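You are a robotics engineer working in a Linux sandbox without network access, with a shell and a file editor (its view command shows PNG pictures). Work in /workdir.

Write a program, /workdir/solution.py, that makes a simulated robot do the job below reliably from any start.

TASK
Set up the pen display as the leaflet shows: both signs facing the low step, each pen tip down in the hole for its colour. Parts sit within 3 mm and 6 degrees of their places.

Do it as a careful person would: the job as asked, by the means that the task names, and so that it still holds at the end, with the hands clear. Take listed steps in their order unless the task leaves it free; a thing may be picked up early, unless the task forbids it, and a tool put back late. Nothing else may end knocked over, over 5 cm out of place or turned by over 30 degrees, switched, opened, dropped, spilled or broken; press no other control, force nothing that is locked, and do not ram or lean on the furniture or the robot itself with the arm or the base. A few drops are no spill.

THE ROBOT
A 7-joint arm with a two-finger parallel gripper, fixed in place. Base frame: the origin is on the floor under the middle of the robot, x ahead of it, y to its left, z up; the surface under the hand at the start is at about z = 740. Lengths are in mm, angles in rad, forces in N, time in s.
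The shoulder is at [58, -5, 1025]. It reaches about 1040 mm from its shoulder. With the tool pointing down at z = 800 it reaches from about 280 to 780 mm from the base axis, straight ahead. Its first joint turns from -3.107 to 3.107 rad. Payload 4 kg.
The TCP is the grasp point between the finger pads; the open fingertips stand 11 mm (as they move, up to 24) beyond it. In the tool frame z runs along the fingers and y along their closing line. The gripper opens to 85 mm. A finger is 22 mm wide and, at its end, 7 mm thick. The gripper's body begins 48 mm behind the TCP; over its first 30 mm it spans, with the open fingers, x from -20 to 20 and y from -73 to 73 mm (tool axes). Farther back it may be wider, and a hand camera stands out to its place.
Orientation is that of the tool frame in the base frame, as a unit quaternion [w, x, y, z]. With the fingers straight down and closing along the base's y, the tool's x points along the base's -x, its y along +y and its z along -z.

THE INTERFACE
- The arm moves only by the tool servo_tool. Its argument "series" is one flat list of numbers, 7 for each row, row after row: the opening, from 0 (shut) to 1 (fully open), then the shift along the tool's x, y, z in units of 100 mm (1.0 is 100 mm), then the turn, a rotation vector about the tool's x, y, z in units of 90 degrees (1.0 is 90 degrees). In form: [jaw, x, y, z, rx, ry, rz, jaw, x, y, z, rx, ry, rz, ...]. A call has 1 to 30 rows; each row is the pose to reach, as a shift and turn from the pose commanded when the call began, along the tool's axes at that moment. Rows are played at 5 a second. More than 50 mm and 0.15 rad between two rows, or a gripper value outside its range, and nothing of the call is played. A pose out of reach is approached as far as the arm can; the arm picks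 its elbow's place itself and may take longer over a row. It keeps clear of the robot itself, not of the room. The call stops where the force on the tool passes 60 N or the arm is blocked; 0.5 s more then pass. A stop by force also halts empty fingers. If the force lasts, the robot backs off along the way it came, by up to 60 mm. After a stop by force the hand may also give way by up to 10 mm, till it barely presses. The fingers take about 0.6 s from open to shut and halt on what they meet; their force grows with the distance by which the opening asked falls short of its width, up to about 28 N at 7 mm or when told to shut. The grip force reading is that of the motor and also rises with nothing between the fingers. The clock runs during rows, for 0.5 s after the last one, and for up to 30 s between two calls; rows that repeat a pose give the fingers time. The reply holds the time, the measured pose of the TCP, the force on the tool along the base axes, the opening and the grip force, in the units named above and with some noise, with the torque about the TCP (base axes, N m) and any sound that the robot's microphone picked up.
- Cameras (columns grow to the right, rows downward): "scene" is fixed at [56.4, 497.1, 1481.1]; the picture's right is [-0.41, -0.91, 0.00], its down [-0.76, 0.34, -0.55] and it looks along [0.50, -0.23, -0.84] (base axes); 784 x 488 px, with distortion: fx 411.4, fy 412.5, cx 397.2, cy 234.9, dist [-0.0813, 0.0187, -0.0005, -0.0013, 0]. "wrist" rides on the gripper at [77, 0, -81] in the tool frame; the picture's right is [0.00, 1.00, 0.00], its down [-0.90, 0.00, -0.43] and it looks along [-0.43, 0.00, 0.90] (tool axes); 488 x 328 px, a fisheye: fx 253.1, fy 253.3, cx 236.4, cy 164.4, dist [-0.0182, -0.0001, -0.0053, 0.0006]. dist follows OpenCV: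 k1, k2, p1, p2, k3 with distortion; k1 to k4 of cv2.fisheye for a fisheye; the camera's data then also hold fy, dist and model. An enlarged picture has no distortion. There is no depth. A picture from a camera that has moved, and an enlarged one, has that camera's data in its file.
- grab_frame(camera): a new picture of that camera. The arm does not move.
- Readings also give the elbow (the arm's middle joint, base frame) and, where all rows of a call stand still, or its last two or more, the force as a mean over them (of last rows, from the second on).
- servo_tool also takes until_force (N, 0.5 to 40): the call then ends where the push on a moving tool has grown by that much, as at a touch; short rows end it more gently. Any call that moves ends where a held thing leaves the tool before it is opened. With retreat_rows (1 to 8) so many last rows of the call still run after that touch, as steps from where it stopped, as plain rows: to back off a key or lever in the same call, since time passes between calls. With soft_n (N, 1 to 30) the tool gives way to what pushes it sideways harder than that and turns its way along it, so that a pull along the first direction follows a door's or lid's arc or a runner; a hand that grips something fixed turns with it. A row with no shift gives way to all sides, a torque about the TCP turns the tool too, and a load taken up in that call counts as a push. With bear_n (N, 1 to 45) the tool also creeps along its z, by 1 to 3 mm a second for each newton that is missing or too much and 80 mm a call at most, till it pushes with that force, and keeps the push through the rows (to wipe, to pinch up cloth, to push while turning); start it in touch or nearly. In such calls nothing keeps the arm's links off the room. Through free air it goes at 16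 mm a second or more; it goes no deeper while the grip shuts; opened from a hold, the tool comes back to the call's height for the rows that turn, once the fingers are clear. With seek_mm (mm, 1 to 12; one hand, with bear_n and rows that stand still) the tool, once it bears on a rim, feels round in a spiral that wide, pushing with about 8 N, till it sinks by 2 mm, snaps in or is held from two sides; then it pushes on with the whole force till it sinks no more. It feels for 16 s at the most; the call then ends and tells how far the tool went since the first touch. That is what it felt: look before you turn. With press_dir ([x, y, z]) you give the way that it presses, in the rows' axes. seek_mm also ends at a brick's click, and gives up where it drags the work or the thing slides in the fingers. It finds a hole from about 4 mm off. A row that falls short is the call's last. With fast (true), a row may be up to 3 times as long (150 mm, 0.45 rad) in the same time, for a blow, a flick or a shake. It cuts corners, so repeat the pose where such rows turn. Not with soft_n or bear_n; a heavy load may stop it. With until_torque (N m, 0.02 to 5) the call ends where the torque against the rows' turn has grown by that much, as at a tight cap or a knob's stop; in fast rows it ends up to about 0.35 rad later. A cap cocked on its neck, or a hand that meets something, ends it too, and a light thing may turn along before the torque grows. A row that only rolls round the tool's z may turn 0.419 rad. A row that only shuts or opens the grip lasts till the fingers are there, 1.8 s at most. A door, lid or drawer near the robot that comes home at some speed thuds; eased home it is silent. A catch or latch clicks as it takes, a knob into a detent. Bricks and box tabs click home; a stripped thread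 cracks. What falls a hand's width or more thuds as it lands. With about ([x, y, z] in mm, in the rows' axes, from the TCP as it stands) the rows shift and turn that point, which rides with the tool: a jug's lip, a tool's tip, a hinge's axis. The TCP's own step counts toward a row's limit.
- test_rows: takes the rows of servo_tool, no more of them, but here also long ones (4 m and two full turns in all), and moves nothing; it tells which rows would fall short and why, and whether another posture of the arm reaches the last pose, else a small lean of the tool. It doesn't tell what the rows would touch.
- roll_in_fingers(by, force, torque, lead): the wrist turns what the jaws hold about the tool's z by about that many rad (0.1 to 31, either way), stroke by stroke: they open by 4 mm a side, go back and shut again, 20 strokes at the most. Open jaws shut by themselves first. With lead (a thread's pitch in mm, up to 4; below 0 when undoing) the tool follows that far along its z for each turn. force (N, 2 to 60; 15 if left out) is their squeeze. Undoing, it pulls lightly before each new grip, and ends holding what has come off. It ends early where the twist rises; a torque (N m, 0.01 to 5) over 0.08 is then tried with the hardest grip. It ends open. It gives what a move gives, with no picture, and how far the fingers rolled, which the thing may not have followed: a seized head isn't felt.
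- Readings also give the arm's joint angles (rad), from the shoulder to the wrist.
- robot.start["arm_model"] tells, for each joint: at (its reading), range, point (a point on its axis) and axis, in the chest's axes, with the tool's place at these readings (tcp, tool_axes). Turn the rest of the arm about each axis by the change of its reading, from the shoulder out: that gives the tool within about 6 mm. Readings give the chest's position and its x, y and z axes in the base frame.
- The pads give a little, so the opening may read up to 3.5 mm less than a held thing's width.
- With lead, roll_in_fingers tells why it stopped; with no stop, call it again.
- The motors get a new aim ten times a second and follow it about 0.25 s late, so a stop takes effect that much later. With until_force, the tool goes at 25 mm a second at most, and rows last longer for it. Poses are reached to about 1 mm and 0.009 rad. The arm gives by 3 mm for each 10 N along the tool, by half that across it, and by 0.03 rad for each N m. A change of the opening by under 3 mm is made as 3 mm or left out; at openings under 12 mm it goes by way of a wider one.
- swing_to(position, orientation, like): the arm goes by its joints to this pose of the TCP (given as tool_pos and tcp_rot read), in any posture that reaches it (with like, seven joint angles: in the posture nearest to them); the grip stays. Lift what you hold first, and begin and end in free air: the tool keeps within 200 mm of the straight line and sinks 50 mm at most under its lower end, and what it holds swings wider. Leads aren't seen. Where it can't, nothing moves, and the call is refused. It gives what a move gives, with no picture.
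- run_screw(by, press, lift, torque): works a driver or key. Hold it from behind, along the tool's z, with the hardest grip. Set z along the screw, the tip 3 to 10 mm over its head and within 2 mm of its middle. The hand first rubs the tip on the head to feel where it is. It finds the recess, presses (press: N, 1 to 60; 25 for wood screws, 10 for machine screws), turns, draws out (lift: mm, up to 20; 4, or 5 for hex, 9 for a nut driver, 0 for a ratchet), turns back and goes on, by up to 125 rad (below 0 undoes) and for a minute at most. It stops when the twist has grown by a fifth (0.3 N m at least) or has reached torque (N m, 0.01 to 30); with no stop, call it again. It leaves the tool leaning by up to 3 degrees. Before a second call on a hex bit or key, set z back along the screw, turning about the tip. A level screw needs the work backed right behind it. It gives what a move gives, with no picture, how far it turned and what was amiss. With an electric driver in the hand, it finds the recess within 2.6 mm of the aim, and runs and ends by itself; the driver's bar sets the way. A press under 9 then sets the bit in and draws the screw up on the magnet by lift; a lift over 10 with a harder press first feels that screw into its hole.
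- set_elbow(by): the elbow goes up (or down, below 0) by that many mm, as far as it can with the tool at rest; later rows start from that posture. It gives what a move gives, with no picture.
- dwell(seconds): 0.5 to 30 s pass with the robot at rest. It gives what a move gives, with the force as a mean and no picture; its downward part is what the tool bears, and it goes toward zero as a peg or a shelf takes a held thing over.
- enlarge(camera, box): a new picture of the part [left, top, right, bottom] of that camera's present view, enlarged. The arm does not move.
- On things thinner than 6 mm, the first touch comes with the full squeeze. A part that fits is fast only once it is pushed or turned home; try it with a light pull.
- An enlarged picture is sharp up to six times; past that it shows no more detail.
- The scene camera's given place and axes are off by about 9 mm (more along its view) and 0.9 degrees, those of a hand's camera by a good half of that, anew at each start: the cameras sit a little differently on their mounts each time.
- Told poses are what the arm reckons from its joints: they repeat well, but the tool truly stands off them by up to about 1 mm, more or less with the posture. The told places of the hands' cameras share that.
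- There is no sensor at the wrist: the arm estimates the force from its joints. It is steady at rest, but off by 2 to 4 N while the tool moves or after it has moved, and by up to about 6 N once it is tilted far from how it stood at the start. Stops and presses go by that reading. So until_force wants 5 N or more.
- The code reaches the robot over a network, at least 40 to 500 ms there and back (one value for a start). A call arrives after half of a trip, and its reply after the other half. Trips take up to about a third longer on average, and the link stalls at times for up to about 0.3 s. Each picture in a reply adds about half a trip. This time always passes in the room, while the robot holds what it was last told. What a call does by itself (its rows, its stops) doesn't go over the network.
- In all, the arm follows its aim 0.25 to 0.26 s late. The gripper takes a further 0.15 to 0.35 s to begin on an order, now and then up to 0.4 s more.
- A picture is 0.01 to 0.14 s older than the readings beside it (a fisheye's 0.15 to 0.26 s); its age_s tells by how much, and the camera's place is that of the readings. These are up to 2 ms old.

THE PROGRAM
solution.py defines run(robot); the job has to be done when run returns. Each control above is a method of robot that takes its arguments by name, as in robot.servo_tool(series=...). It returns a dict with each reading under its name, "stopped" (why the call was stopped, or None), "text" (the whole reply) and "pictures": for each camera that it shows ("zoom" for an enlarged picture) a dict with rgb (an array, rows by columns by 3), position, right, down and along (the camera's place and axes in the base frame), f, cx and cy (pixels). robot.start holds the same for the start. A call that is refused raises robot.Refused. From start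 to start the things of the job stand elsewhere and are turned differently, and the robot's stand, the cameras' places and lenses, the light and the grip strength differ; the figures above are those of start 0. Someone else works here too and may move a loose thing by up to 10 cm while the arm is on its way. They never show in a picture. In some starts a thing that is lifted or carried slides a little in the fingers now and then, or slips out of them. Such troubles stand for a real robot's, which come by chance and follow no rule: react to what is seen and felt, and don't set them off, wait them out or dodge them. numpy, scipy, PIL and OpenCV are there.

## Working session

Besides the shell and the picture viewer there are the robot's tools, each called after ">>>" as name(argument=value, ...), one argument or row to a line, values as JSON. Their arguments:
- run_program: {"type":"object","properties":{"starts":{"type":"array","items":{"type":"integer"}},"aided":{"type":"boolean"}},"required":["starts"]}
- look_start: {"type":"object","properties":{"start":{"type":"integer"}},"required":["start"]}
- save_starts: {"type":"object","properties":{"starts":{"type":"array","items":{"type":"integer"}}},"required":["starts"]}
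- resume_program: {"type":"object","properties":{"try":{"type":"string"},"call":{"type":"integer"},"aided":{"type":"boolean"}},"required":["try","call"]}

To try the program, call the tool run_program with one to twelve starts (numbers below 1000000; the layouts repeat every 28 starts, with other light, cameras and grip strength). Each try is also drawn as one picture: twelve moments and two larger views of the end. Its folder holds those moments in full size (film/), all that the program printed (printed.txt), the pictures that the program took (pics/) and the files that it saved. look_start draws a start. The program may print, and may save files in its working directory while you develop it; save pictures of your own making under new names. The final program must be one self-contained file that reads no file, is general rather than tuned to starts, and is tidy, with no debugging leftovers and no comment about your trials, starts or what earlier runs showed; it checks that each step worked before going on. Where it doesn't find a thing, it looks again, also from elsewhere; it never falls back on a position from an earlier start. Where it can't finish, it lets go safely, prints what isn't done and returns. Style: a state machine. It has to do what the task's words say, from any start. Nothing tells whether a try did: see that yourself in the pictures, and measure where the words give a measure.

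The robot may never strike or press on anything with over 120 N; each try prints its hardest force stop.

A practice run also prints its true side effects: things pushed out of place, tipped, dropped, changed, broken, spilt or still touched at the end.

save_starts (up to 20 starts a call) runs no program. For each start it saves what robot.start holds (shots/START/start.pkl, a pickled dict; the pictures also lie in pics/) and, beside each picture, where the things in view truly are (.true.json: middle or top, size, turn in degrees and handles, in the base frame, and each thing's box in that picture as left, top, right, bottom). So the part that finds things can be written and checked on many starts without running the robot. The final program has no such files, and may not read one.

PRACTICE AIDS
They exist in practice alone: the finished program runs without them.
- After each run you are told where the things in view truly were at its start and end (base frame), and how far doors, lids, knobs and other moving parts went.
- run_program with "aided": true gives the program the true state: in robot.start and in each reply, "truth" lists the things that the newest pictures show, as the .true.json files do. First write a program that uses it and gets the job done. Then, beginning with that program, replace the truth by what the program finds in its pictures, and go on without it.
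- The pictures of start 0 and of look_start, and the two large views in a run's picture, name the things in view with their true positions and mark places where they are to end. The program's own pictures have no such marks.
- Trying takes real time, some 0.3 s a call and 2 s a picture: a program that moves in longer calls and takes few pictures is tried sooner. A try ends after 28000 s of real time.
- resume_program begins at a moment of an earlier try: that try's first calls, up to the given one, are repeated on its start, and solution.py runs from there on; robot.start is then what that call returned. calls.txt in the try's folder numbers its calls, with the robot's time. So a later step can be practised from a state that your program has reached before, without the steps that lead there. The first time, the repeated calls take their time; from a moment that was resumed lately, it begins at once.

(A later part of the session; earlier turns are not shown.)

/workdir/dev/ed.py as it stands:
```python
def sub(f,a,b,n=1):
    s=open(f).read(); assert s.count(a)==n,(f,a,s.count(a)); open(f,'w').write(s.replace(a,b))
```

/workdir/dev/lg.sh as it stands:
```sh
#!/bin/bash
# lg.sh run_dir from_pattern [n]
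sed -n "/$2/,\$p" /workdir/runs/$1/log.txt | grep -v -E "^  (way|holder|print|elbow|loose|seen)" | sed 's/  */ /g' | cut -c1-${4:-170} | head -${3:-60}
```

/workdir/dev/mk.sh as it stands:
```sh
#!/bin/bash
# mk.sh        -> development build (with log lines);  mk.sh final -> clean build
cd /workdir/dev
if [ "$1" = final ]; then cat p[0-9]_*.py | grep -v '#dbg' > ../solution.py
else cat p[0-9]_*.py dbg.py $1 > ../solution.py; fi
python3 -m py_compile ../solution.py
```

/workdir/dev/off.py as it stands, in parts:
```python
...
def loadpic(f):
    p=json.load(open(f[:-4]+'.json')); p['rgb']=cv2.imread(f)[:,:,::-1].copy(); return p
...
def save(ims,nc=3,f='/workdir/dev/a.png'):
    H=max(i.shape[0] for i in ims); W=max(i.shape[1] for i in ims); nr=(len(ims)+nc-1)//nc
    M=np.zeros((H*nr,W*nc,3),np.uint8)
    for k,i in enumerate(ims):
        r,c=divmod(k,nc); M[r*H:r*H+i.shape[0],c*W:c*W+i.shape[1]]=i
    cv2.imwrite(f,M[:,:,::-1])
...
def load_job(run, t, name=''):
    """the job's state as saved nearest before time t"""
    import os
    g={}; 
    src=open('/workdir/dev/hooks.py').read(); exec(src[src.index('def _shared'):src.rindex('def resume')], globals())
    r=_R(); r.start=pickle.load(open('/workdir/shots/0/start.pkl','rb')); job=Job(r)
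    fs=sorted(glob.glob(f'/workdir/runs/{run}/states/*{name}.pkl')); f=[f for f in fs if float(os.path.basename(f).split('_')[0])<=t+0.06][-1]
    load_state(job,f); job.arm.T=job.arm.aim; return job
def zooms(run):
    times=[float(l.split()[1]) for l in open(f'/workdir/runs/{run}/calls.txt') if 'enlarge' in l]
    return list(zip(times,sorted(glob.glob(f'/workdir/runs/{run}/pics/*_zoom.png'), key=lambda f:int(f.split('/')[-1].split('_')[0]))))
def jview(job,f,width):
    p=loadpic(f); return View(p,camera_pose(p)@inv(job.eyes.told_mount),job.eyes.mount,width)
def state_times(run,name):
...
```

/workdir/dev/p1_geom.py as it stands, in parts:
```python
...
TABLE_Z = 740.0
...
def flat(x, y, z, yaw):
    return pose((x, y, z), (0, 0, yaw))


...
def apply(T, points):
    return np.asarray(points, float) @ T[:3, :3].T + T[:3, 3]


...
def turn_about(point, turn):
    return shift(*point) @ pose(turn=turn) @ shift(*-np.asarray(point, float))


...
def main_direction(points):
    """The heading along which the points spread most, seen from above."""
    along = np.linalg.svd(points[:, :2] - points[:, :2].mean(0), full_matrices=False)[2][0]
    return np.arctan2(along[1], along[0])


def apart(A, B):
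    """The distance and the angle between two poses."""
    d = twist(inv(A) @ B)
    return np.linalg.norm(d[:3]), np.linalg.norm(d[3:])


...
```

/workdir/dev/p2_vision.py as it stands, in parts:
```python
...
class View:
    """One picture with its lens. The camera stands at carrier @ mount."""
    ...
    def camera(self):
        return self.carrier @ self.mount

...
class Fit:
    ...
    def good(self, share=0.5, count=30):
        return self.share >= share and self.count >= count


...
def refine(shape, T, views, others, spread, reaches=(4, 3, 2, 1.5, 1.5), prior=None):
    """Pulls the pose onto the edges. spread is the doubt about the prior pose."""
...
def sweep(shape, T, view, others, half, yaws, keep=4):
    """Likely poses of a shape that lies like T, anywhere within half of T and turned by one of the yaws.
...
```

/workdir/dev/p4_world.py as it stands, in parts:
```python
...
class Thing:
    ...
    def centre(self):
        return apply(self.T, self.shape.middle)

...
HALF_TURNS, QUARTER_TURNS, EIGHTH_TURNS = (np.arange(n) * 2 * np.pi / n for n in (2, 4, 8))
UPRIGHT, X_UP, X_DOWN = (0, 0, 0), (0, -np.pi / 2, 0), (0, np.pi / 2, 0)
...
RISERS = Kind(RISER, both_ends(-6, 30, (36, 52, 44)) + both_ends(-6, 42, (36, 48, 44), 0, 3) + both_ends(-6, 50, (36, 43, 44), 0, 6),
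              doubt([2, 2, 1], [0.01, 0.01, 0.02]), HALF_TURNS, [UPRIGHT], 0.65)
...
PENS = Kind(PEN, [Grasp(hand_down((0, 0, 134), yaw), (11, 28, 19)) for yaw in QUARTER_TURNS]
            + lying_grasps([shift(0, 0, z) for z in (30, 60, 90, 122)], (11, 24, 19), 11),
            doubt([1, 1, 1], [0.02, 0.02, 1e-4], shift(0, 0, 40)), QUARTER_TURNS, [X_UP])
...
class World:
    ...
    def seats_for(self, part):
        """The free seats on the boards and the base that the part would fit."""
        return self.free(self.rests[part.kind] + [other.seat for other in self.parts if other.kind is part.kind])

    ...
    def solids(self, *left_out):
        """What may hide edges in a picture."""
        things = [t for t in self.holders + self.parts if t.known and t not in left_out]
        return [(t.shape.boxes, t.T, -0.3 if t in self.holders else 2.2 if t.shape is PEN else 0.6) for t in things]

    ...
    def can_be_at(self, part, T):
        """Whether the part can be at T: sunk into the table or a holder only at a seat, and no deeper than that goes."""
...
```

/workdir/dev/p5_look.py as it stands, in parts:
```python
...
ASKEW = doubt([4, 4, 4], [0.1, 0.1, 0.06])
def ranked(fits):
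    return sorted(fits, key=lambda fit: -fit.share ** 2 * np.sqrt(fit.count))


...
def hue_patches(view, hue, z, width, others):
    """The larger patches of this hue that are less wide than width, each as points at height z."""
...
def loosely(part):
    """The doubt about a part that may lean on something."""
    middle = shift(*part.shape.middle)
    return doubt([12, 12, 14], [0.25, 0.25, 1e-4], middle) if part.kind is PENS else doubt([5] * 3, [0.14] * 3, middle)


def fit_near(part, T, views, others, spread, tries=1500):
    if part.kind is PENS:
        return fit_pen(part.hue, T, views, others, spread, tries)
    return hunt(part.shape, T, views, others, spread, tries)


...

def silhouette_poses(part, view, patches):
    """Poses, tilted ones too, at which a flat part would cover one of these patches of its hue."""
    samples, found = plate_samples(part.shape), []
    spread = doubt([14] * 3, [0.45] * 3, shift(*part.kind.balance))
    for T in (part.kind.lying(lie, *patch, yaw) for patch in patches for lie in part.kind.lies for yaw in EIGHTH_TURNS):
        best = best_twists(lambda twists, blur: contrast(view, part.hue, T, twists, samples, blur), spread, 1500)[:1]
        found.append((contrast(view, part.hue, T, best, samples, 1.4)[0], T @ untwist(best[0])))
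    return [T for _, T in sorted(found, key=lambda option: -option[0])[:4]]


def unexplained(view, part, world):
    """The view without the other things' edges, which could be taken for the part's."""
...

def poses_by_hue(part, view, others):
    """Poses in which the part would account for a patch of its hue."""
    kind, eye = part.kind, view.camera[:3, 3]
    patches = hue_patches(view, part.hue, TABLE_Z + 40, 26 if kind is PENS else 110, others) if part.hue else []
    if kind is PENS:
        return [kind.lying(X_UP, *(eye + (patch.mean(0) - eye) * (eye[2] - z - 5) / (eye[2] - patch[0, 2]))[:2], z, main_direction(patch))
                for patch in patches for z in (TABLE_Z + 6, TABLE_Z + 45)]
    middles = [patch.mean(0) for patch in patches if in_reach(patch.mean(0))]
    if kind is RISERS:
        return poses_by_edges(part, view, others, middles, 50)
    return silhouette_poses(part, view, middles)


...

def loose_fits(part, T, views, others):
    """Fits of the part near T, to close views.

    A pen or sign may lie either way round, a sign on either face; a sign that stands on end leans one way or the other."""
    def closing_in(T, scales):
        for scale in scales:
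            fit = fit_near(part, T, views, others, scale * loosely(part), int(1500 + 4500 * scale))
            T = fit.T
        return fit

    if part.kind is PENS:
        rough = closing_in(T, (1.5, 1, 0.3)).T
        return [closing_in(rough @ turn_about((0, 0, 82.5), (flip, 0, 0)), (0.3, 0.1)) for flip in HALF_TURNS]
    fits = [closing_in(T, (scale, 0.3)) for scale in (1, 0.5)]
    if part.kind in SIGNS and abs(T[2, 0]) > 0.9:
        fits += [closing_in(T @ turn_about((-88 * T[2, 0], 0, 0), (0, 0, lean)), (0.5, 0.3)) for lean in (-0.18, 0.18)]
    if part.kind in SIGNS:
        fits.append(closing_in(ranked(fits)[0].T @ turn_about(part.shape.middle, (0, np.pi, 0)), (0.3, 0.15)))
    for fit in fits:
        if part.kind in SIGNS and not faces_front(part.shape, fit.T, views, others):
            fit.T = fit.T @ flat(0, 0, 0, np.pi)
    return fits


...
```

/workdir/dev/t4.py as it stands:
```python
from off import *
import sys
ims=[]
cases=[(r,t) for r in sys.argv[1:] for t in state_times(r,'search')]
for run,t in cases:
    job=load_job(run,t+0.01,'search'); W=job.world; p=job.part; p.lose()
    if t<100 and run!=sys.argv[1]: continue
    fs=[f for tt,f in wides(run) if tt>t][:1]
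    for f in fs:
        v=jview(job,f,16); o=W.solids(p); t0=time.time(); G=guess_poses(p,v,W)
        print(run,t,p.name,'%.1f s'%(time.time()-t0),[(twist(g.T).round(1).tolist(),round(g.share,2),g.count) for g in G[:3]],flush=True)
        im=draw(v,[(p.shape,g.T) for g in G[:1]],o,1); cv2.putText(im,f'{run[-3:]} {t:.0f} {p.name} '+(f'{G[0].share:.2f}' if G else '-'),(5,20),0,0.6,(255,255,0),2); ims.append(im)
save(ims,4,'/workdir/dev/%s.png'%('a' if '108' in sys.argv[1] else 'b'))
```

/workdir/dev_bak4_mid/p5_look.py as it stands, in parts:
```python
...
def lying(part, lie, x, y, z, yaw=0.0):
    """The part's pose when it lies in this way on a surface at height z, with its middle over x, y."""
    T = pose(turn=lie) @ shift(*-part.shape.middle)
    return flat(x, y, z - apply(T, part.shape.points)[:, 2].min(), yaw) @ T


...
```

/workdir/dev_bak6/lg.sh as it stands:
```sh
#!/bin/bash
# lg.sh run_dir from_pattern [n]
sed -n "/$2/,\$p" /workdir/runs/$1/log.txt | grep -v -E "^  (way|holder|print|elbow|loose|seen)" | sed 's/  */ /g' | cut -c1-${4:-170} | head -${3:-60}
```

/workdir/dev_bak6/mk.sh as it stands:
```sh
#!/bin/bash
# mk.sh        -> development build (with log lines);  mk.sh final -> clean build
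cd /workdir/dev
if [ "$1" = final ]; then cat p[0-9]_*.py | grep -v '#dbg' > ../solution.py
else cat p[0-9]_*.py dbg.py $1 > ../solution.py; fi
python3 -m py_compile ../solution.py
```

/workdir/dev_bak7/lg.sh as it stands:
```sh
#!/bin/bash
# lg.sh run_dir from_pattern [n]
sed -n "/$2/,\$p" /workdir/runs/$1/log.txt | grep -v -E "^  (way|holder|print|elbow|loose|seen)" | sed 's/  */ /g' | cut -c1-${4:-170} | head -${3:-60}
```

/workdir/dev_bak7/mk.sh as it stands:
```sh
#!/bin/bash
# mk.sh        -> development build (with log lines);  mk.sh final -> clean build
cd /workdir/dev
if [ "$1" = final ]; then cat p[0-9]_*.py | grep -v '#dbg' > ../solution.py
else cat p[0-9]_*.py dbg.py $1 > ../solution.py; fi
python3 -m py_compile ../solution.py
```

View /workdir/dev/a.png

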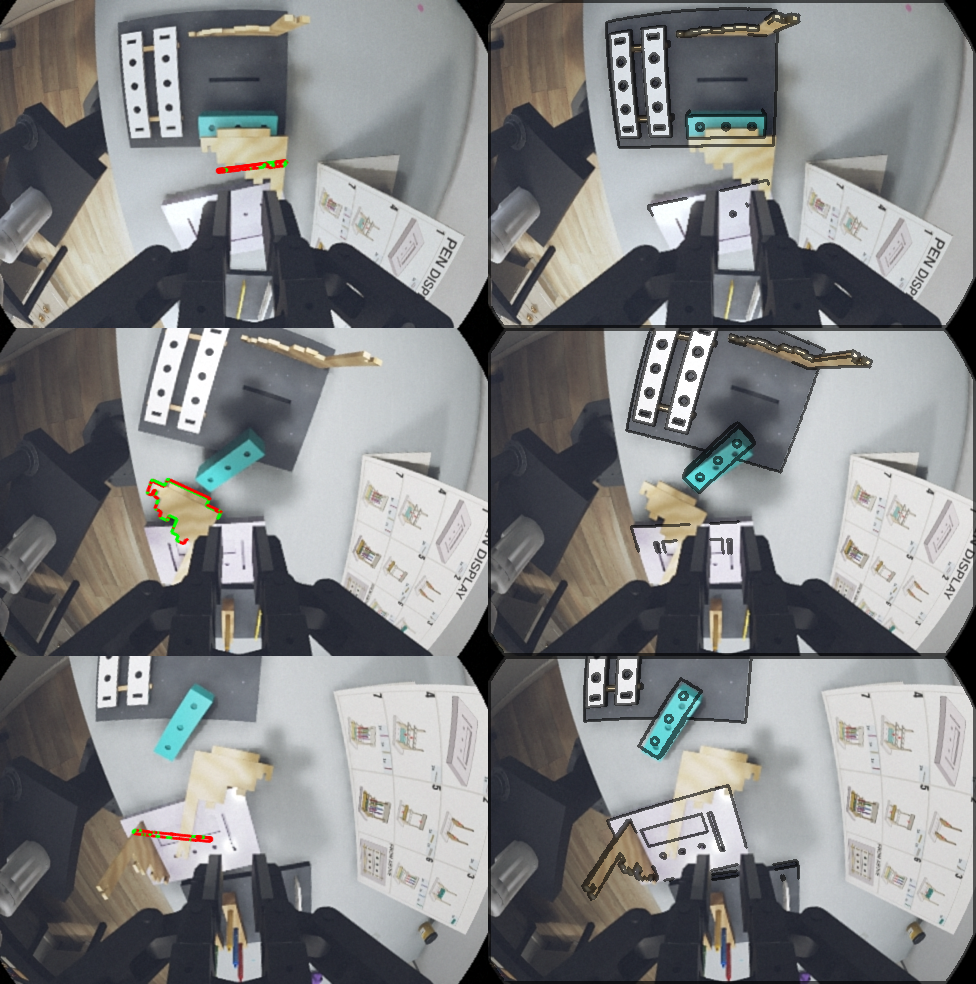

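```bash
cd /workdir/dev && python3 - <<'E'
from ed import sub
sub('off.py',"p=loadpic(f); return View(p,camera_pose","p=loadpic(f); p['rgb']=p['rgb']/job.eyes.white; return View(p,camera_pose")
s=open('p5_look.py').read()
a=s.index('def poses_by_hue'); b=s.index('def loose_fits')
s=s[:a]+'''def level_poses(part, view, others, areas):
    """Poses in which the view may show the part lying level in one of the areas, each given by its centre and half its width."""
    poses = [T for centre, half in areas for lie in part.kind.lies for z in TABLE_Z + np.array([0, 22, 54]) for T in
             sweep(part.shape, part.kind.lying(lie, *centre[:2], z), view, others, half, np.arange(0, 6.28, 0.06))]
    return [fit.T for fit in ranked(refine(part.shape, T, [view], others, ASKEW) for T in poses)[:6]]


def in_reach(point):
    return 330 < np.linalg.norm(point[:2]) < 900


def lying_poses(part, view, rest, others):
    """Poses in which the part may lie on the table or on other things, going by the view's hues and the edges of the rest."""
    kind, eye = part.kind, view.camera[:3, 3]
    patches = hue_patches(view, part.hue, TABLE_Z + 45, 26 if kind is PENS else 110, others) if part.hue else []
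    if kind is PENS:
        return [kind.lying(X_UP, *(eye + (patch.mean(0) - eye) * (eye[2] - z - 5) / (eye[2] - patch[0, 2]))[:2], z,
                           main_direction(patch)) for patch in patches for z in (TABLE_Z + 6, TABLE_Z + 45)]
    middles = [patch.mean(0) for patch in patches if in_reach(patch.mean(0))]
    areas = [(middle, 50) for middle in middles]
    if kind is RISERS:
        return level_poses(part, rest, others, areas)
    return level_poses(part, rest, others, areas + [(eye, 330)]) + silhouette_poses(part, view, middles)


def guess_poses(part, view, world):
    """Fits of a lost part to the view, best first: in a seat, under the place where it was last, or lying loose."""
    others, last, rest = world.solids(part), part.last_pose, unexplained(view, part, world)
    seated = [min((seat.T @ flat(0, 0, 0, spin) for spin in HALF_TURNS), key=lambda T: apart(T, last)[1])
              for seat in world.seats_for(part)]
    fallen = [world.fallen(part, last @ turn_about(part.kind.balance, (pitch, 0, 0))) for pitch in (0, 0.45, -0.45)]
    fits = [fit_near(part, T, [rest], others, loosely(part), 3000)
            for T in seated + [last] + fallen + lying_poses(part, view, rest, others)]
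    return ranked(fit for fit in fits if fit.good(0.5) and world.can_be_at(part, fit.T)
                  and in_reach(apply(fit.T, part.shape.middle)))


'''+s[b:]
open('p5_look.py','w').write(s)
sub('p5_look.py','''def silhouette_poses(part, view, patches):
    """Poses, tilted ones too, at which a flat part would cover one of these patches of its hue."""''','''def silhouette_poses(part, view, middles):
    """Poses, tilted ones too, at which a flat part would cover a patch of its hue that has one of these middles."""''')
sub('p5_look.py','lying(lie, *patch, yaw) for patch in patches for','lying(lie, *middle[:2], middle[2] - 10, yaw) for middle in middles for')
E
sed -i 's/fs=\[f for tt,f in wides(run) if tt>t\]\[:1\]/fs=[f for tt,f in wides(run) if tt>t][:1]; fs=fs if t>100 else []/' t4.py
(timeout 570 python3 t4.py 033_start108 033_start110 > /tmp/o1.txt 2>&1 &) ; timeout 570 python3 t4.py 033_start111 033_start112 > /tmp/o2.txt 2>&1; sleep 60; cut -c1-230 /tmp/o1.txt /tmp/o2.txt
```

```text
Still running in the background as job /tmp/bash_jobs.1000/df310b05525d (pid 10023).
```

```bash
sleep 45; cut -c1-230 /tmp/o1.txt /tmp/o2.txt
```

```text
033_start108 164.6 left side 138.4 s [([305.0, 521.3, 801.6, 0.6, 1.6, -0.6], 0.92, 225), ([305.6, 520.6, 799.9, 0.7, 1.6, -0.5], 0.91, 214)]
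033_start108 364.1 right side 82.0 s [([317.2, 483.6, 789.0, -1.9, -0.3, -1.7], 0.77, 338), ([313.2, 485.5, 801.7, -1.8, -0.2, -1.6], 0.69, 300), ([436.7, 477.2, 800.0, -0.8, 1.4, 0.6], 0.53, 233)]
033_start108 658.6 right side 92.2 s [([313.1, 485.5, 802.3, -1.8, -0.2, -1.6], 0.72, 313), ([496.3, 625.3, 744.4, 1.8, -0.6, 1.8], 0.53, 226)]
033_start108 973.6 right side 89.7 s [([316.5, 483.5, 791.2, -1.8, -0.3, -1.7], 0.78, 340), ([312.0, 486.2, 806.8, -1.8, -0.2, -1.6], 0.67, 289), ([310.0, 486.0, 819.4, -1.8, -0.2, -1.6], 0.62, 253)]
033_start110 155.3 left side 91.1 s [([300.1, 363.3, 761.0, 1.0, 1.1, -1.0], 0.83, 195), ([300.1, 381.0, 791.6, 1.0, 1.3, -1.2], 0.66, 180), ([508.0, 586.8, 802.4, -0.6, 1.4, 0.4], 0.56, 266)]

033_start111 164.8 left side 129.7 s [([243.1, 533.0, 775.9, 0.9, 1.2, -0.8], 0.96, 356), ([244.2, 532.8, 772.8, 0.8, 1.1, -0.9], 0.98, 304), ([244.7, 532.2, 770.3, 0.8, 1.1, -0.9], 0.98, 293)]
033_start111 402.9 right side 78.3 s [([240.0, 566.9, 779.3, -0.2, 0.1, -1.5], 0.55, 243), ([241.9, 565.8, 774.9, -0.1, 0.0, -1.5], 0.51, 237)]
033_start111 727.1 right side 93.6 s [([227.7, 567.7, 790.1, -0.3, 0.3, -1.6], 0.7, 332), ([271.8, 564.5, 790.7, 0.4, -0.5, -1.5], 0.73, 182), ([239.0, 566.9, 772.1, -0.0, -0.0, -1.6], 0.64, 294)]
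033_start111 1084.5 right side 91.3 s [([230.8, 568.5, 788.8, -0.3, 0.3, -1.6], 0.7, 333), ([245.2, 570.4, 852.6, -0.0, -0.0, -1.6], 0.68, 289), ([269.5, 568.3, 788.6, 0.4, -0.4, -1.5], 0.66, 158)]
033_start112 165.1 left side 81.7 s [([436.7, 285.6, 794.7, 1.8, 0.7, -1.8], 0.73, 264), ([663.2, 194.4, 779.9, 0.1, 1.4, -0.2], 0.6, 226), ([676.0, 334.2, 765.3, -0.0, 1.6, 0.1], 0.57, 269)]
033_start112 314.0 left side 31.2 s [([404.1, 64.1, 764.5, -1.7, 0.8, 1.7], 0.95, 282), ([404.1, 64.4, 765.7, -1.7, 0.8, 1.7], 0.93, 299), ([404.2, 64.3, 765.4, -1.7, 0.8, 1.7], 0.93, 286)]
```

```bash
pkill -f t4.py; cd /workdir/dev && ./mk.sh && python3 plan_test.py 2>&1 | tail -3; cat mode.txt
```

```text
25 4 []
26 4 []
27 5 []
faults
```

>>> run_program(
  starts=[108,109,111,113],
  aided=true,
)

```text
start 108: the program ran to its end; ended at 585 s after 219 calls; force stops 0; side effects: none; picture: runs/034_start108/film.png
truly, at the start (base frame, mm): resin base middle [432.0, 359.0, 752.0], turned -120.0 degrees; stepped side middle [183.0, 623.0, 846.0], turned -44.0 degrees; stepped side middle [237.0, 571.0, 846.0], turned -44.0 degrees; riser block middle [290.0, 525.0, 777.0], turned 46.0 degrees; pen rail middle [123.0, 453.0, 770.0], turned -44.0 degrees; pen rail middle [163.0, 494.0, 770.0], turned -44.0 degrees; header sign middle [697.0, 224.0, 775.0], turned -50.0 degrees; price sign middle [647.0, 182.0, 766.0], turned -50.0 degrees; green click pen middle [578.0, 46.0, 830.0], turned -50.0 degrees; blue click pen middle [585.0, 131.0, 830.0], turned -50.0 degrees; purple click pen middle [501.0, 136.0, 830.0], turned -50.0 degrees; red click pen middle [625.0, 83.0, 830.0], turned -50.0 degrees; gold click pen middle [546.0, 177.0, 830.0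], turned -50.0 degrees; pink click pen middle [539.0, 92.0, 830.0], turned -50.0 degrees; pen and sign board middle [617.0, 156.0, 769.0], turned -50.0 degrees
truly, at the end (base frame, mm): resin base middle [432.0, 359.0, 752.0], turned -120.0 degrees; stepped side middle [357.0, 516.0, 777.0], turned -40.0 degrees; stepped side middle [470.0, 424.0, 852.0], turned -120.0 degrees; riser block middle [290.0, 524.0, 777.0], turned 46.0 degrees; pen rail middle [124.0, 452.0, 770.0], turned -44.0 degrees; pen rail middle [163.0, 493.0, 770.0], turned -44.0 degrees; header sign middle [697.0, 224.0, 775.0], turned -50.0 degrees; price sign middle [647.0, 182.0, 766.0], turned -50.0 degrees; green click pen middle [578.0, 46.0, 830.0], turned -50.0 degrees; blue click pen middle [585.0, 131.0, 830.0], turned -50.0 degrees; purple click pen middle [501.0, 136.0, 830.0], turned -50.0 degrees; red click pen middle [625.0, 83.0, 830.0], turned -50.0 degrees; gold click pen middle [546.0, 177.0, 830.0], turned -50.0 degrees; pink click pen middle [539.0, 92.0, 830.0], turned -50.0 degrees; stand parts board middle [199.0, 530.0, 753.0], turned -44.0 degrees
slip left side: injected slip
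slip right side: injected slip
drag right side: the fingers cannot get at it
drag right side: the fingers cannot get at it
drag right side: the fingers cannot get at it
drag right side: the fingers cannot get at it
drag right side: the fingers cannot get at it
Not done: right side, riser, low rail, high rail, price sign, header sign, green pen, blue pen, purple pen, red pen, gold pen, pink pen
VERDICT ['right side 150.3mm 0deg'] t 585

start 109: the program ran to its end; ended at 2102 s after 735 calls; force stops 0; side effects: none; picture: runs/034_start109/film.png
truly, at the start (base frame, mm): resin base middle [358.0, 274.0, 752.0], turned 48.0 degrees; stepped side middle [203.0, 629.0, 846.0], turned -57.0 degrees; stepped side middle [244.0, 566.0, 846.0], turned -57.0 degrees; riser block middle [286.0, 510.0, 777.0], turned 33.0 degrees; pen rail middle [107.0, 476.0, 770.0], turned -57.0 degrees; pen rail middle [155.0, 508.0, 770.0], turned -57.0 degrees; header sign middle [700.0, 231.0, 775.0], turned -48.0 degrees; price sign middle [652.0, 188.0, 766.0], turned -48.0 degrees; green click pen middle [586.0, 50.0, 830.0], turned -48.0 degrees; blue click pen middle [591.0, 135.0, 830.0], turned -48.0 degrees; purple click pen middle [507.0, 137.0, 830.0], turned -48.0 degrees; red click pen middle [632.0, 88.0, 830.0], turned -48.0 degrees; gold click pen middle [551.0, 180.0, 830.0], turned -48.0 degrees; pink click pen middle [546.0, 95.0, 830.0], turned -48.0 degrees; stand parts board middle [197.0, 536.0, 753.0], turned -57.0 degrees
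truly, at the end (base frame, mm): resin base middle [358.0, 274.0, 752.0], turned 48.0 degrees; stepped side middle [408.0, 330.0, 852.0], turned 48.0 degrees; stepped side middle [307.0, 219.0, 852.0], turned 48.0 degrees; riser block middle [340.0, 291.0, 777.0], turned 47.0 degrees; pen rail middle [375.0, 259.0, 816.0], turned -132.0 degrees; pen rail middle [341.0, 290.0, 848.0], turned -132.0 degrees; header sign middle [316.0, 312.0, 953.0], turned 48.0 degrees; price sign middle [652.0, 181.0, 760.0], turned -48.0 degrees; green click pen middle [313.0, 262.0, 862.0], turned -42.0 degrees; blue click pen middle [338.0, 290.0, 862.0], turned -132.0 degrees; purple click pen middle [368.0, 318.0, 862.0], turned -133.0 degrees; red click pen middle [350.0, 229.0, 830.0], turned -132.0 degrees; gold click pen middle [376.0, 258.0, 830.0], turned -132.0 degrees; pink click pen middle [403.0, 287.0, 830.0], turned -133.0 degrees; pen and sign board middle [628.0, 167.0, 769.0], turned -48.0 degrees
carry right side: the fingers are empty
carry high rail: the fingers are empty
slip price sign: the fingers are empty
slip header sign: injected slip
approach green pen: the pen board is not where it was
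Not done: price sign
VERDICT ['price sign BACKWARDS', 'price sign 261.5mm 90deg'] t 2101

start 111: the program ran to its end; ended at 408 s after 142 calls; force stops 0; side effects: none; picture: runs/034_start111/film.png
truly, at the start (base frame, mm): resin base middle [441.0, 266.0, 752.0], turned 52.0 degrees; stepped side middle [203.0, 604.0, 846.0], turned -47.0 degrees; stepped side middle [255.0, 550.0, 846.0], turned -47.0 degrees; riser block middle [322.0, 458.0, 777.0], turned -133.0 degrees; pen rail middle [135.0, 437.0, 770.0], turned -47.0 degrees; pen rail middle [177.0, 476.0, 770.0], turned -47.0 degrees; header sign middle [720.0, 173.0, 775.0], turned -50.0 degrees; price sign middle [671.0, 131.0, 766.0], turned -50.0 degrees; green click pen middle [602.0, -5.0, 830.0], turned -50.0 degrees; blue click pen middle [609.0, 79.0, 830.0], turned -50.0 degrees; purple click pen middle [525.0, 84.0, 830.0], turned -50.0 degrees; red click pen middle [648.0, 31.0, 830.0], turned -50.0 degrees; gold click pen middle [570.0, 125.0, 830.0], turned -50.0 degrees; pink click pen middle [563.0, 40.0, 830.0], turned -50.0 degrees; pen and sign board middle [640.0, 105.0, 769.0], turned -50.0 degrees
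truly, at the end (base frame, mm): resin base middle [441.0, 266.0, 752.0], turned 52.0 degrees; stepped side middle [486.0, 327.0, 852.0], turned 52.0 degrees; stepped side middle [395.0, 208.0, 852.0], turned 52.0 degrees; riser block middle [322.0, 458.0, 777.0], turned -133.0 degrees; pen rail middle [135.0, 437.0, 770.0], turned -47.0 degrees; pen rail middle [177.0, 476.0, 770.0], turned -47.0 degrees; header sign middle [720.0, 173.0, 775.0], turned -50.0 degrees; price sign middle [671.0, 131.0, 766.0], turned -50.0 degrees; green click pen middle [602.0, -5.0, 830.0], turned -50.0 degrees; blue click pen middle [609.0, 79.0, 830.0], turned -50.0 degrees; purple click pen middle [525.0, 84.0, 830.0], turned -50.0 degrees; red click pen middle [648.0, 31.0, 830.0], turned -50.0 degrees; gold click pen middle [570.0, 125.0, 830.0], turned -50.0 degrees; pink click pen middle [563.0, 40.0, 830.0], turned -50.0 degrees; pen display leaflet middle [655.0, 482.0, 873.0], turned -41.0 degrees; stand parts board middle [214.0, 511.0, 753.0], turned -47.0 degrees
slip left side: injected slip
slip right side: injected slip
Not done: riser, low rail, high rail, price sign, header sign, green pen, blue pen, purple pen, red pen, gold pen, pink pen
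VERDICT ok t 407

start 113: the program ran to its end; ended at 3418 s after 958 calls; force stops 0; side effects: none; picture: runs/034_start113/film.png
truly, at the start (base frame, mm): resin base middle [508.0, 450.0, 752.0], turned -153.0 degrees; stepped side middle [292.0, 702.0, 846.0], turned -51.0 degrees; stepped side middle [340.0, 644.0, 846.0], turned -51.0 degrees; riser block middle [388.0, 593.0, 777.0], turned 39.0 degrees; pen rail middle [213.0, 540.0, 770.0], turned -51.0 degrees; pen rail middle [257.0, 576.0, 770.0], turned -51.0 degrees; header sign middle [761.0, 316.0, 775.0], turned -42.0 degrees; price sign middle [717.0, 268.0, 766.0], turned -42.0 degrees; green click pen middle [666.0, 125.0, 830.0], turned -42.0 degrees; blue click pen middle [662.0, 209.0, 830.0], turned -42.0 degrees; purple click pen middle [579.0, 203.0, 830.0], turned -42.0 degrees; red click pen middle [708.0, 167.0, 830.0], turned -42.0 degrees; gold click pen middle [618.0, 250.0, 830.0], turned -42.0 degrees; pink click pen middle [622.0, 165.0, 830.0], turned -42.0 degrees
truly, at the end (base frame, mm): resin base middle [508.0, 450.0, 752.0], turned -153.0 degrees; stepped side middle [441.0, 416.0, 852.0], turned -153.0 degrees; stepped side middle [575.0, 483.0, 852.0], turned -153.0 degrees; riser block middle [519.0, 429.0, 777.0], turned 27.0 degrees; pen rail middle [498.0, 470.0, 816.0], turned -154.0 degrees; pen rail middle [519.0, 430.0, 848.0], turned -154.0 degrees; header sign middle [785.0, 340.0, 753.0], turned -42.0 degrees; price sign middle [484.0, 499.0, 784.0], turned -153.0 degrees; green click pen middle [554.0, 449.0, 862.0], turned 26.0 degrees; blue click pen middle [519.0, 431.0, 862.0], turned 26.0 degrees; purple click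 pen middle [482.0, 413.0, 862.0], turned 27.0 degrees; red click pen middle [533.0, 489.0, 830.0], turned 27.0 degrees; gold click pen middle [498.0, 472.0, 830.0], turned 27.0 degrees; pink click pen middle [462.0, 454.0, 830.0], turned 26.0 degrees; pen display leaflet middle [696.0, 669.0, 873.0], turned -48.0 degrees; stand parts board middle [297.0, 609.0, 753.0], turned -51.0 degrees
slip price sign: injected slip
slip header sign: injected slip
search header sign: it is nowhere to be seen
search header sign: it is nowhere to be seen
search header sign: it is nowhere to be seen
search header sign: it is nowhere to be seen
Not done: header sign
VERDICT ['header sign BACKWARDS', 'header sign 326.9mm 116deg'] t 3417
```

```bash
cd /workdir/dev && ./lg.sh 034_start108 "search right" 30 200; echo; grep -n -E "price|TROUBLE" /workdir/runs/034_start109/log.txt | cut -c1-100 | sed 's/J \[.*//' | tr '\n' ' '; echo; ./lg.sh 034_start109 "search price" 60 200
```

```text
[363] search right side J [ 1. 0.7 -0.7 1. 0.4 1.6 1.7]
 guesses [([298.7, 449.3, 780.7, -1.7, -0.3, -1.3], 0.77, 303), ([476.4, 535.6, 809.5, -0.9, 1.6, 0.4], 0.57, 267), ([292.1, 454.2, 772.7, -1.7, -0.5, -1.5], 0.55, 177)]
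 examine [299.989 447.958 777.099 -1.714 -0.307 -1.318] 0.87 756 True -0.4
 examine [299.989 447.96 777.11 -1.714 -0.307 -1.318] 0.87 755 True -0.3
[408] choose right side J [ 1.2 0.7 0.2 1. -0.2 1.4 -2. ]
[408] drag right side J [ 1.2 0.7 0.2 1. -0.2 1.4 -2. ]
TROUBLE the fingers cannot get at it 407.9 16.0 None
[408] recover right side J [ 1.2 0.7 0.2 1. -0.2 1.4 -2. ]
[417] survey right side J [ 1.2 0.7 0.3 0.9 -0.2 1.6 -2. ]
 part [ 0.001 -0.289 -0.193 0. -0. 0.002] 0.97 340
 part [-0.11 -0.183 -0.147 -0. -0.001 0.001] 0.79 275
[430] locate right side J [ 1.3 0.6 0.1 1. -0.1 1.6 -1.9]
 examine [299.838 447.936 777.321 -1.712 -0.306 -1.319] 0.86 741 True -0.3
 examine [299.834 447.936 777.316 -1.712 -0.306 -1.319] 0.86 739 True -0.3
[441] choose right side J [ 0.8 0.8 -0.5 1. 0.3 1.4 0.8]
[441] drag right side J [ 0.8 0.8 -0.5 1. 0.3 1.4 0.8]
TROUBLE the fingers cannot get at it 441.4 22.0 None
[441] recover right side J [ 0.8 0.8 -0.5 1. 0.3 1.4 0.8]
[455] survey right side J [ 0.9 0.8 -0.5 0.9 0.3 1.6 0.9]
 part [ 0.231 0.073 0.085 -0.001 -0.001 0. ] 0.98 343
 part [ 0.139 0.212 0.097 -0. -0.001 0. ] 0.79 275
[468] locate right side J [ 1.1 0.7 -0.5 0.8 0.3 1.7 0.7]
 examine [299.882 447.82 777.405 -1.714 -0.307 -1.318] 0.85 733 True -0.8
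 examine [299.881 447.82 777.403 -1.714 -0.307 -1.318] 0.85 733 True -0.8
[481] choose right side J [ 1.1 0.7 0.2 1. -0.1 1.4 -2. ]
[481] drag right side J [ 1.1 0.7 0.2 1. -0.1 1.4 -2. ]
TROUBLE the fingers cannot get at it 481.0 28.0 None
[481] recover right side J [ 1.1 0.7 0.2 1. -0.1 1.4 -2. ]
[494] survey right side J [ 1.1 0.7 0.2 0.9 -0.1 1.6 -2. ]
 part [-0.347 -0.091 -0.129 0. 0. 0.001] 0.97 340

52:TROUBLE the fingers are empty 186.1 0.0 stopped in row 14: the held thing left the tool; the comm 149:TROUBLE the fingers are empty 398.4 0.0 stopped in row 5: the held thing left the tool; the comm 187:[484] approach price sign  191:[492] take price sign  194:[500] carry price sign  196:TROUBLE the fingers are empty 502.7 0.0 stopped in row 10: the held thing left the tool; the com 197:[503] recover price sign  198:[506] survey price sign  202:[520] choose price sign  203:[520] search price sign  218:[686] choose price sign  228:TROUBLE injected slip 739.5 8.1 None 350:[1000] drag price sign  353:[1026] locate price sign  363:[1035] choose price sign  364:[1035] drag price sign  367:[1064] locate price sign  378:[1076] choose price sign  379:[1076] drag price sign  382:[1107] locate price sign  393:[1119] choose price sign  394:[1119] drag price sign  397:[1148] locate price sign  408:[1160] choose price sign  409:[1160] drag price sign  412:[1189] locate price sign  423:[1201] choose price sign  424:[1201] drag price sign  427:[1230] locate price sign  438:[1242] choose price sign  439:[1242] drag price sign  442:[1272] locate price sign  453:[1285] choose price sign  454:[1285] drag price sign  457:[1314] locate price sign  468:[1327] choose price sign  469:[1327] drag price sign  471:[1350] locate price sign  482:[1363] choose price sign  483:[1363] drag price sign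  485:[1390] locate price sign  496:[1402] choose price sign  497:[1402] drag price sign  499:[1428] locate price sign  510:[1441] choose price sign  511:[1441] drag price sign  513:[1470] locate price sign  524:[1482] choose price sign  525:[1482] drag price sign  527:[1511] locate price sign  538:[1524] choose price sign  539:[1524] drag price sign  541:[1551] locate price sign  552:[1563] choose price sign  553:[1563] drag price sign  556:[1593] locate price sign  567:[1606] choose price sign  568:[1606] drag price sign  571:[1635] locate price sign  582:[1647] choose price sign  583:[1647] drag price sign  586:[1678] locate price sign  597:[1690] choose price sign  598:[1690] drag price sign  601:[1720] locate price sign  612:[1733] choose price sign  613:[1733] drag price sign  615:[1761] locate price sign  626:[1773] choose price sign  631:TROUBLE the pen board is not where it was 1788.9 28.1 None 
[520] search price sign J [ 1.6 0.7 0.8 0.9 -0.5 1.7 -0.8]
 guesses [([646.1, 175.5, 762.5, 1.4, -0.7, -0.8], 0.99, 291), ([646.1, 175.5, 762.4, -0.8, -1.5, 1.7], 0.99, 291), ([619.2, 158.3, 764.6, -1.5, 0.8, -0.7], 0.88, 255), ([619.2, 158.3, 764.6, 0.9, 1.7
 examine [646.165 174.828 759.428 1.427 -0.779 -0.779] 0.72 409 True 0.0
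 examine [646.161 174.832 759.428 1.427 -0.779 -0.779] 0.72 409 True 0.0
 examine [619.245 157.529 759.428 0.882 1.616 1.616] 0.57 324 True 0.0
 guesses [([645.6, 175.5, 763.0, 1.4, -0.8, -0.8], 1.0, 159), ([645.6, 175.5, 762.9, 1.4, -0.8, -0.8], 1.0, 159), ([645.6, 175.6, 763.4, -0.9, -1.6, 1.7], 1.0, 159), ([645.6, 175.6, 763.2, -0.9, -1.6,
 guesses [([645.4, 174.7, 763.0, 1.5, -0.8, -0.8], 0.97, 257), ([645.2, 174.7, 763.4, -0.9, -1.7, 1.6], 0.97, 257), ([645.2, 174.7, 763.4, -0.9, -1.7, 1.6], 0.97, 257), ([645.2, 174.7, 763.4, 1.5, -0.
 guesses [([647.3, 173.0, 764.6, 1.5, -0.8, -0.8], 0.98, 148), ([647.1, 173.2, 764.6, -0.9, -1.7, 1.6], 0.98, 148), ([647.0, 173.5, 764.5, 1.5, -0.8, -0.8], 0.98, 148), ([620.8, 154.6, 764.4, 0.9, 1.6
 guesses [([646.0, 175.4, 761.8, 1.4, -0.7, -0.8], 0.99, 292), ([646.0, 175.4, 761.8, -0.8, -1.5, 1.7], 0.99, 292), ([646.0, 175.4, 761.9, 1.4, -0.7, -0.8], 0.99, 291), ([618.9, 158.1, 763.5, -1.5, 0.
[686] choose price sign J [ 0.5 0.9 0.8 0.5 -0.6 1.8 1.4]
[686] approach header sign J [ 0.5 0.9 0.8 0.5 -0.6 1.8 1.4]
 plan base [ 0. 57. 164. 0. 0. 0.] grasp [ 4. 0. 41. 3.142 0. 0. ] 3.2
 part [-0.642 -0.026 0.077 -0.005 -0. 0. ] 1.0 109
[726] take header sign J [ 0.6 1.2 1. 0.7 -0.9 1.5 -0.9]
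 grip 3.9 [0.8 0.2 0.2] [ 1.071 0.191 0.106 0.005 0.004 -0.005]
 lifted [ 3.3 -1.5 -2.6]
[733] carry header sign J [ 0.6 1.2 1. 0.8 -0.9 1.4 -0.8]
TROUBLE injected slip 739.5 8.1 None
[740] recover header sign J [ 0.8 0.9 1. 0.8 -0.7 1.7 -0.5]
[743] survey header sign J [ 0.7 0.8 1. 0.6 -0.7 1.9 -0.6]
[756] choose header sign J [ 1.6 0.8 0.9 0.8 -0.6 1.7 -0.5]
[756] search header sign J [ 1.6 0.8 0.9 0.8 -0.6 1.7 -0.5]
 guesses [([697.6, 235.0, 766.8, 0.6, 1.9, 1.9], 0.98, 290), ([697.6, 235.1, 766.9, -1.5, 0.4, -0.4], 0.98, 289), ([722.9, 278.1, 765.2, 1.5, -0.4, -0.4], 0.84, 194), ([722.9, 278.1, 765.3, -0.5, -1.9
 examine [697.693 234.123 759.955 -1.531 0.413 -0.413] 0.87 447 True 0.0
 examine [697.707 234.176 759.955 -1.531 0.413 -0.413] 0.93 481 True 0.0
 examine [722.907 277.301 759.955 -0.52 -1.925 1.925] 0.69 364 True 0.0
[804] choose header sign J [ 0.6 1.1 1. 0.5 -0.8 1.7 -2.3]
[804] approach header sign J [ 0.6 1.1 1. 0.5 -0.8 1.7 -2.3]
 plan parts board [17.324 44.676 2. -1.482 -0.614 0.614] grasp [ 0. -18.502 25. -1.571 -0. -0. ] 34.9
 part [ 0.034 0.468 0.047 -0. 0.002 0. ] 0.97 205
[816] take header sign J [ 0.5 1.2 0.8 0.5 -0.7 1.5 -0.7]
 grip 49.9 [-0.7 -2.3 6.2] [ 1.432 -0.74 -0.922 0.003 0.002 -0.001]
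 rock? [ 2.7 -1. -0.5]
 rock? [ 2.7 -1. -0.5]
 rock? [ 2.7 -1. -0.5]
 rock? [ 2.7 -1. -0.5]
 lifted [ 1. -1.9 -0.3]
[826] carry header sign J [ 0.6 1.3 0.8 0.6 -0.7 1.4 -0.7]
 part [ 1.353 -0.359 -0.219 -0.001 0.003 -0.002] 0.97 117
[841] insert header sign J [ 1.6 1. 0.7 1.3 -0.7 1.1 -1. ]
 down [ 0.41 0.244 -0.362 -0. -0.001 -0.002] [2.369 1.441 4.7 ]
 part [-0.333 0.253 0.577 0.002 -0.001 0.002] 0.97 109
[844] release header sign J [ 1.6 1. 0.7 1.2 -0.7 1.1 -1. ]
[848] locate header sign J [ 1.6 1. 0.8 1.2 -0.7 1.2 -1. ]
 examine [243.419 546.017 760.075 -1.564 0.167 -0.167] 0.96 440 True 0.0
 examine [243.424 546.021 760.075 -1.564 0.166 -0.166] 0.96 440 True 0.0
 examine [253.91 594.885 760.075 -0.225 -2.11 2.11 ] 0.75 344 True 0.0
[859] choose header sign J [ 1.5 0.8 0.5 0.9 -0.4 1.5 0.3]
[859] approach header sign J [ 1.5 0.8 0.5 0.9 -0.4 1.5 0.3]
 plan parts board [ 0. 79.5 81. 1.209 -1.209 1.209] grasp [ 11.147 -19.362 25. -1.449 -0.718 0.718] 20.4
 part [-0.202 -0.596 0.085 -0.002 -0.001 0.001] 0.99 156
[876] take header sign J [ 1. 1.2 0.3 0.8 -1. 1.8 -0.8]
 touch [ 0.197 0.707 -2.065] [ 0.7 -2.5 1. ]
 grip 49.9 [ 1.5 -1.7 3.8] [ 0.395 -1.404 -0.088 0.005 -0.004 0. ]
 rock? [ 1.4 -2.7 -1.4]
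 rock? [ 1.4 -2.7 -1.4]
 rock? [ 1.4 -2.7 -1.4]
 rock? [ 1.4 -2.7 -1.4]
 lifted [ 0.7 -3.6 -0.8]
[888] carry header sign J [ 1. 1.3 0.3 0.8 -1. 1.7 -0.8]
```

```bash
cd /workdir/dev && ./lg.sh 034_start113 "search header" 50 230; ls /workdir/runs/034_start113/film /workdir/runs/034_start108/film
```

```text
[855] search header sign J [ 1.1 0.9 -0.9 0.4 0.7 1.9 1.5]
 guesses [([762.0, 313.9, 760.7, -1.5, 0.6, -0.6], 0.98, 328), ([762.0, 313.8, 760.7, 0.7, 1.8, 1.8], 0.98, 328), ([795.7, 350.7, 762.4, -0.7, -1.8, 1.8], 0.85, 261), ([795.7, 350.7, 762.3, 1.5, -0.6, -0.6], 0.85, 259)]
 examine [761.774 314.564 760.094 -1.491 0.582 -0.582] 0.81 433 True 0.0
 examine [761.774 314.563 760.094 -1.491 0.582 -0.582] 0.81 433 True 0.0
 examine [795.67 351.332 760.094 -0.697 -1.787 1.787] 0.66 344 True 0.0
[906] choose header sign J [ 0.4 1.1 -0.3 0.4 0.3 1.5 -2.8]
[906] drag header sign J [ 0.4 1.1 -0.3 0.4 0.3 1.5 -2.8]
 drag [785.472 340.319 786.795 -2.685 -1.178 -0.544] [-10.834 -11.774 -0. ]
[936] locate header sign J [ 0.2 1.2 -0.7 0.7 0.5 1. 0.3]
 examine [761.561 314.761 760.094 -1.491 0.582 -0.582] 0.82 436 True 0.0
 examine [761.594 314.672 760.094 -1.491 0.582 -0.582] 0.81 432 True 0.0
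 examine [795.437 351.553 760.094 -0.697 -1.787 1.787] 0.66 344 True 0.0
[950] choose header sign J [ 0.4 1. -0.3 0.5 0.3 1.5 -2.8]
[950] drag header sign J [ 0.4 1. -0.3 0.5 0.3 1.5 -2.8]
 drag [785.262 340.514 786.795 -2.685 -1.178 -0.544] [-10.835 -11.773 -0. ]
[980] locate header sign J [ 0.2 1.2 -0.6 0.7 0.5 1. 0.3]
 examine [761.544 314.657 760.094 -1.491 0.582 -0.582] 0.82 434 True 0.0
 examine [748.872 300.34 760.094 -1.491 0.582 -0.582] 0.3 177 True 0.0
 examine [795.455 351.408 760.094 -0.698 -1.787 1.787] 0.66 343 True 0.0
[994] choose header sign J [ 0.4 1. -0.2 0.5 0.2 1.5 -2.8]
[994] drag header sign J [ 0.4 1. -0.2 0.5 0.2 1.5 -2.8]
 drag [785.26 340.396 786.795 -2.685 -1.177 -0.544] [-10.842 -11.766 0. ]
[1025] locate header sign J [ 0.2 1.2 -0.6 0.7 0.5 0.9 0.3]
 examine [749.949 302.327 760.094 0.695 1.789 1.789] 0.52 285 True 0.0
 examine [749.796 302.344 760.418 0.715 1.839 1.749] 0.55 292 True -2.2
 examine [784.099 338.593 757.516 1.435 -0.558 -0.593] 0.62 315 True -2.6
[1038] search header sign J [ 0.4 1. -0.2 0.5 0.2 1.5 -2.8]
 guesses [([707.9, 257.8, 750.8, 0.0, 0.0, -0.7], 0.9, 162), ([517.6, 113.4, 797.9, -1.6, 0.6, -0.6], 0.8, 166), ([517.5, 113.5, 798.0, 0.7, 1.8, 1.7], 0.79, 163), ([500.5, 130.6, 798.5, -1.6, 0.6, -0.6], 0.78, 166)]
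 examine [698.364 260.696 743.448 0.581 0.028 2.302] 0.41 163 False -34.9
 examine [705.843 256.879 751.527 0.129 0.2 2.388] 0.43 181 True -9.0
 examine [713.817 261.975 800.833 2.775 -1.08 -0.143] 0.39 180 False -8.9
 examine [529.492 115.053 792.751 0.8 1.66 1.919] 0.49 293 True 25.0
 examine [524.36 118.687 797.396 0.859 1.885 1.765] 0.44 264 True 22.0
 examine [564.577 150.406 797.8 1.637 -0.562 -0.669] 0.48 287 True 25.7
 guesses [([504.3, 72.2, 764.9, -1.5, 0.6, -0.6], 0.84, 203), ([504.4, 72.4, 765.2, 0.8, 1.8, 1.7], 0.84, 203), ([494.8, 62.3, 745.2, -1.6, 0.7, -0.6], 0.82, 216), ([530.0, 98.6, 797.9, 0.8, 1.9, 1.7], 0.84, 187)]
 examine [500.592 67.727 765.785 0.783 1.893 1.642] 0.53 331 True 16.2
 examine [501.86 66.379 765.379 0.779 1.885 1.649] 0.52 325 True 16.2
 examine [536.199 102.139 758.812 1.336 -0.563 -0.646] 0.51 322 True 16.2
 examine [497.222 60.01 737.348 0.834 1.552 1.935] 0.47 288 False -18.2
 examine [492.302 61.849 745.455 0.814 1.893 1.655] 0.4 250 False -5.4
 examine [533.846 93.235 745.393 1.689 -0.602 -0.739] 0.46 282 False -19.5
 guesses [([709.9, 259.5, 751.2, 0.2, -0.1, -0.7], 0.8, 173), ([749.8, 301.0, 759.2, -1.5, 0.6, -0.6], 0.68, 163), ([749.8, 301.0, 759.2, -1.5, 0.6, -0.6], 0.68, 163), ([333.2, 46.2, 751.3, -1.2, 0.6, -0.7], 0.65, 190)]
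 examine [749.874 301.434 760.094 0.696 1.788 1.788] 0.48 204 True 0.0
 examine [749.877 301.427 760.094 0.696 1.788 1.788] 0.48 203 True 0.0
 examine [783.853 338.103 760.094 1.492 -0.581 -0.581] 0.56 241 True 0.0
 guesses [([556.0, -171.0, 745.0, 0.8, 1.9, 1.7], 0.82, 172)]
 examine [ 549.234 -169.513 760.903 0.8 1.855 1.676] 0.54 337 True 12.3
 examine [ 559.057 -171.737 744.532 0.749 1.857 1.673] 0.47 292 False -3.9
 examine [ 584.495 -134.486 755.505 1.385 -0.576 -0.655] 0.55 345 True 12.6
 guesses [([484.0, 76.0, 745.7, -1.6, 0.7, -0.6], 0.9, 194), ([483.8, 75.9, 745.4, 0.8, 1.9, 1.7], 0.88, 192), ([713.6, 265.4, 752.9, 0.2, -0.1, -0.7], 0.8, 175), ([517.5, 112.2, 797.0, 0.8, 1.8, 1.7], 0.79, 161)]
/workdir/runs/034_start108/film:
00_0s.png
01_23s.png
02_78s.png
03_105s.png
04_131s.png
05_165s.png
06_230s.png
07_289s.png
08_344s.png
09_423s.png
10_536s.png
11_585s.png

/workdir/runs/034_start113/film:
00_0s.png
01_90s.png
02_177s.png
03_288s.png
04_470s.png
05_728s.png
06_1159s.png
07_1449s.png
08_1821s.png
09_2246s.png
10_2939s.png
11_3418s.png
```

```bash
cd /workdir/dev && grep -E "^  drag|examine" /workdir/runs/034_start109/log.txt | sed 's/  */ /g' | sed -n '/drag/,$p' | awk '/drag/{print; n=0; next} n<1{print; n++}' | head -24; grep -n -E "^ *(3[0-9][0-9]) " /workdir/runs/034_start109/calls.txt | awk '$2>1000 && $2<1070' | cut -c1-260 | head -40
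```

```text
 drag [622.788 159.791 786.13 2.853 0.838 -0.578] [25.231 16.229 -0. ]
 examine [658.868 187.736 759.955 1.467 -0.662 -0.662] 0.78 436 True 0.0
 drag [633.478 165.333 785.518 2.882 1.09 -0.217] [11.998 10.585 -0. ]
 examine [659.026 187.779 759.955 1.467 -0.663 -0.663] 0.75 438 True 0.0
 drag [633.646 165.381 785.518 2.882 1.089 -0.217] [12.002 10.581 0. ]
 examine [659.073 187.749 759.955 1.467 -0.662 -0.662] 0.9 419 True 0.0
 drag [633.686 165.342 785.518 2.882 1.09 -0.217] [11.996 10.588 -0. ]
 examine [659.84 188.117 759.955 1.467 -0.662 -0.662] 0.77 451 True 0.0
 drag [634.44 165.751 785.518 2.882 1.089 -0.217] [12.001 10.581 0. ]
 examine [659.947 188.429 759.955 1.467 -0.663 -0.663] 0.73 428 True 0.0
 drag [634.58 166.02 785.518 2.882 1.089 -0.217] [12.002 10.581 0. ]
 examine [659.761 188.459 759.955 1.467 -0.662 -0.662] 0.77 450 True 0.0
 drag [634.364 166.064 785.518 2.882 1.089 -0.217] [12.001 10.582 -0. ]
 examine [660.222 188.738 759.955 1.467 -0.662 -0.662] 0.75 439 True 0.0
 drag [634.85 166.333 785.518 2.882 1.09 -0.217] [11.998 10.586 -0. ]
 examine [660.152 189.127 759.955 1.467 -0.663 -0.663] 0.76 446 True 0.0
 drag [634.78 166.728 785.518 2.882 1.089 -0.217] [12.001 10.582 0. ]
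 examine [660.295 189.057 759.955 1.467 -0.663 -0.663] 0.77 447 True 0.0
 drag [634.966 166.634 785.518 2.882 1.089 -0.217] [12. 10.583 0. ]
 examine [660.344 189.595 759.955 1.467 -0.663 -0.663] 0.77 448 True 0.0
 drag [634.985 167.189 785.518 2.882 1.089 -0.217] [12. 10.583 -0. ]
 examine [660.516 189.134 759.955 1.467 -0.663 -0.663] 0.96 407 True 0.0
 drag [635.184 166.717 785.518 2.882 1.089 -0.217] [12.001 10.582 0. ]
 examine [660.744 189.139 759.955 1.467 -0.663 -0.663] 0.9 450 True 0.0
337:337 1000.2 s servo_tool
338:338 1000.4 s enlarge
339:339 1012.7 s servo_tool
340:340 1015.2 s servo_tool
341:341 1018.2 s servo_tool
342:342 1019.9 s servo_tool
343:343 1023.4 s servo_tool
344:344 1025.5 s servo_tool
345:345 1027.7 s servo_tool
346:346 1027.9 s enlarge
347:347 1032.7 s servo_tool
348:348 1034.7 s servo_tool
349:349 1034.9 s enlarge
350:350 1050.5 s servo_tool
351:351 1053.6 s servo_tool
352:352 1055.2 s servo_tool
353:353 1058.3 s servo_tool
354:354 1059.6 s servo_tool
355:355 1062.2 s servo_tool
356:356 1064.3 s servo_tool
357:357 1067.8 s servo_tool
358:358 1069.2 s servo_tool
359:359 1069.4 s enlarge
```

```bash
cd /workdir/dev && cat > t6.py <<'E'
from off import *
ims=[]
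for run,t in (('034_start109',1026),('034_start109',1064),('034_start113',936),('034_start113',1025)):
    job=load_job(run,t+1,'locate'); W=job.world; p=job.part
    for f in [f for tt,f in zooms(run) if tt>t][:2]:
        v=jview(job,f,36); ims.append(cv2.resize(np.clip(v.rgb,0,255).astype(np.uint8),(420,420)))
save(ims,4)
E
python3 t6.py
```

```text
(no output)
```

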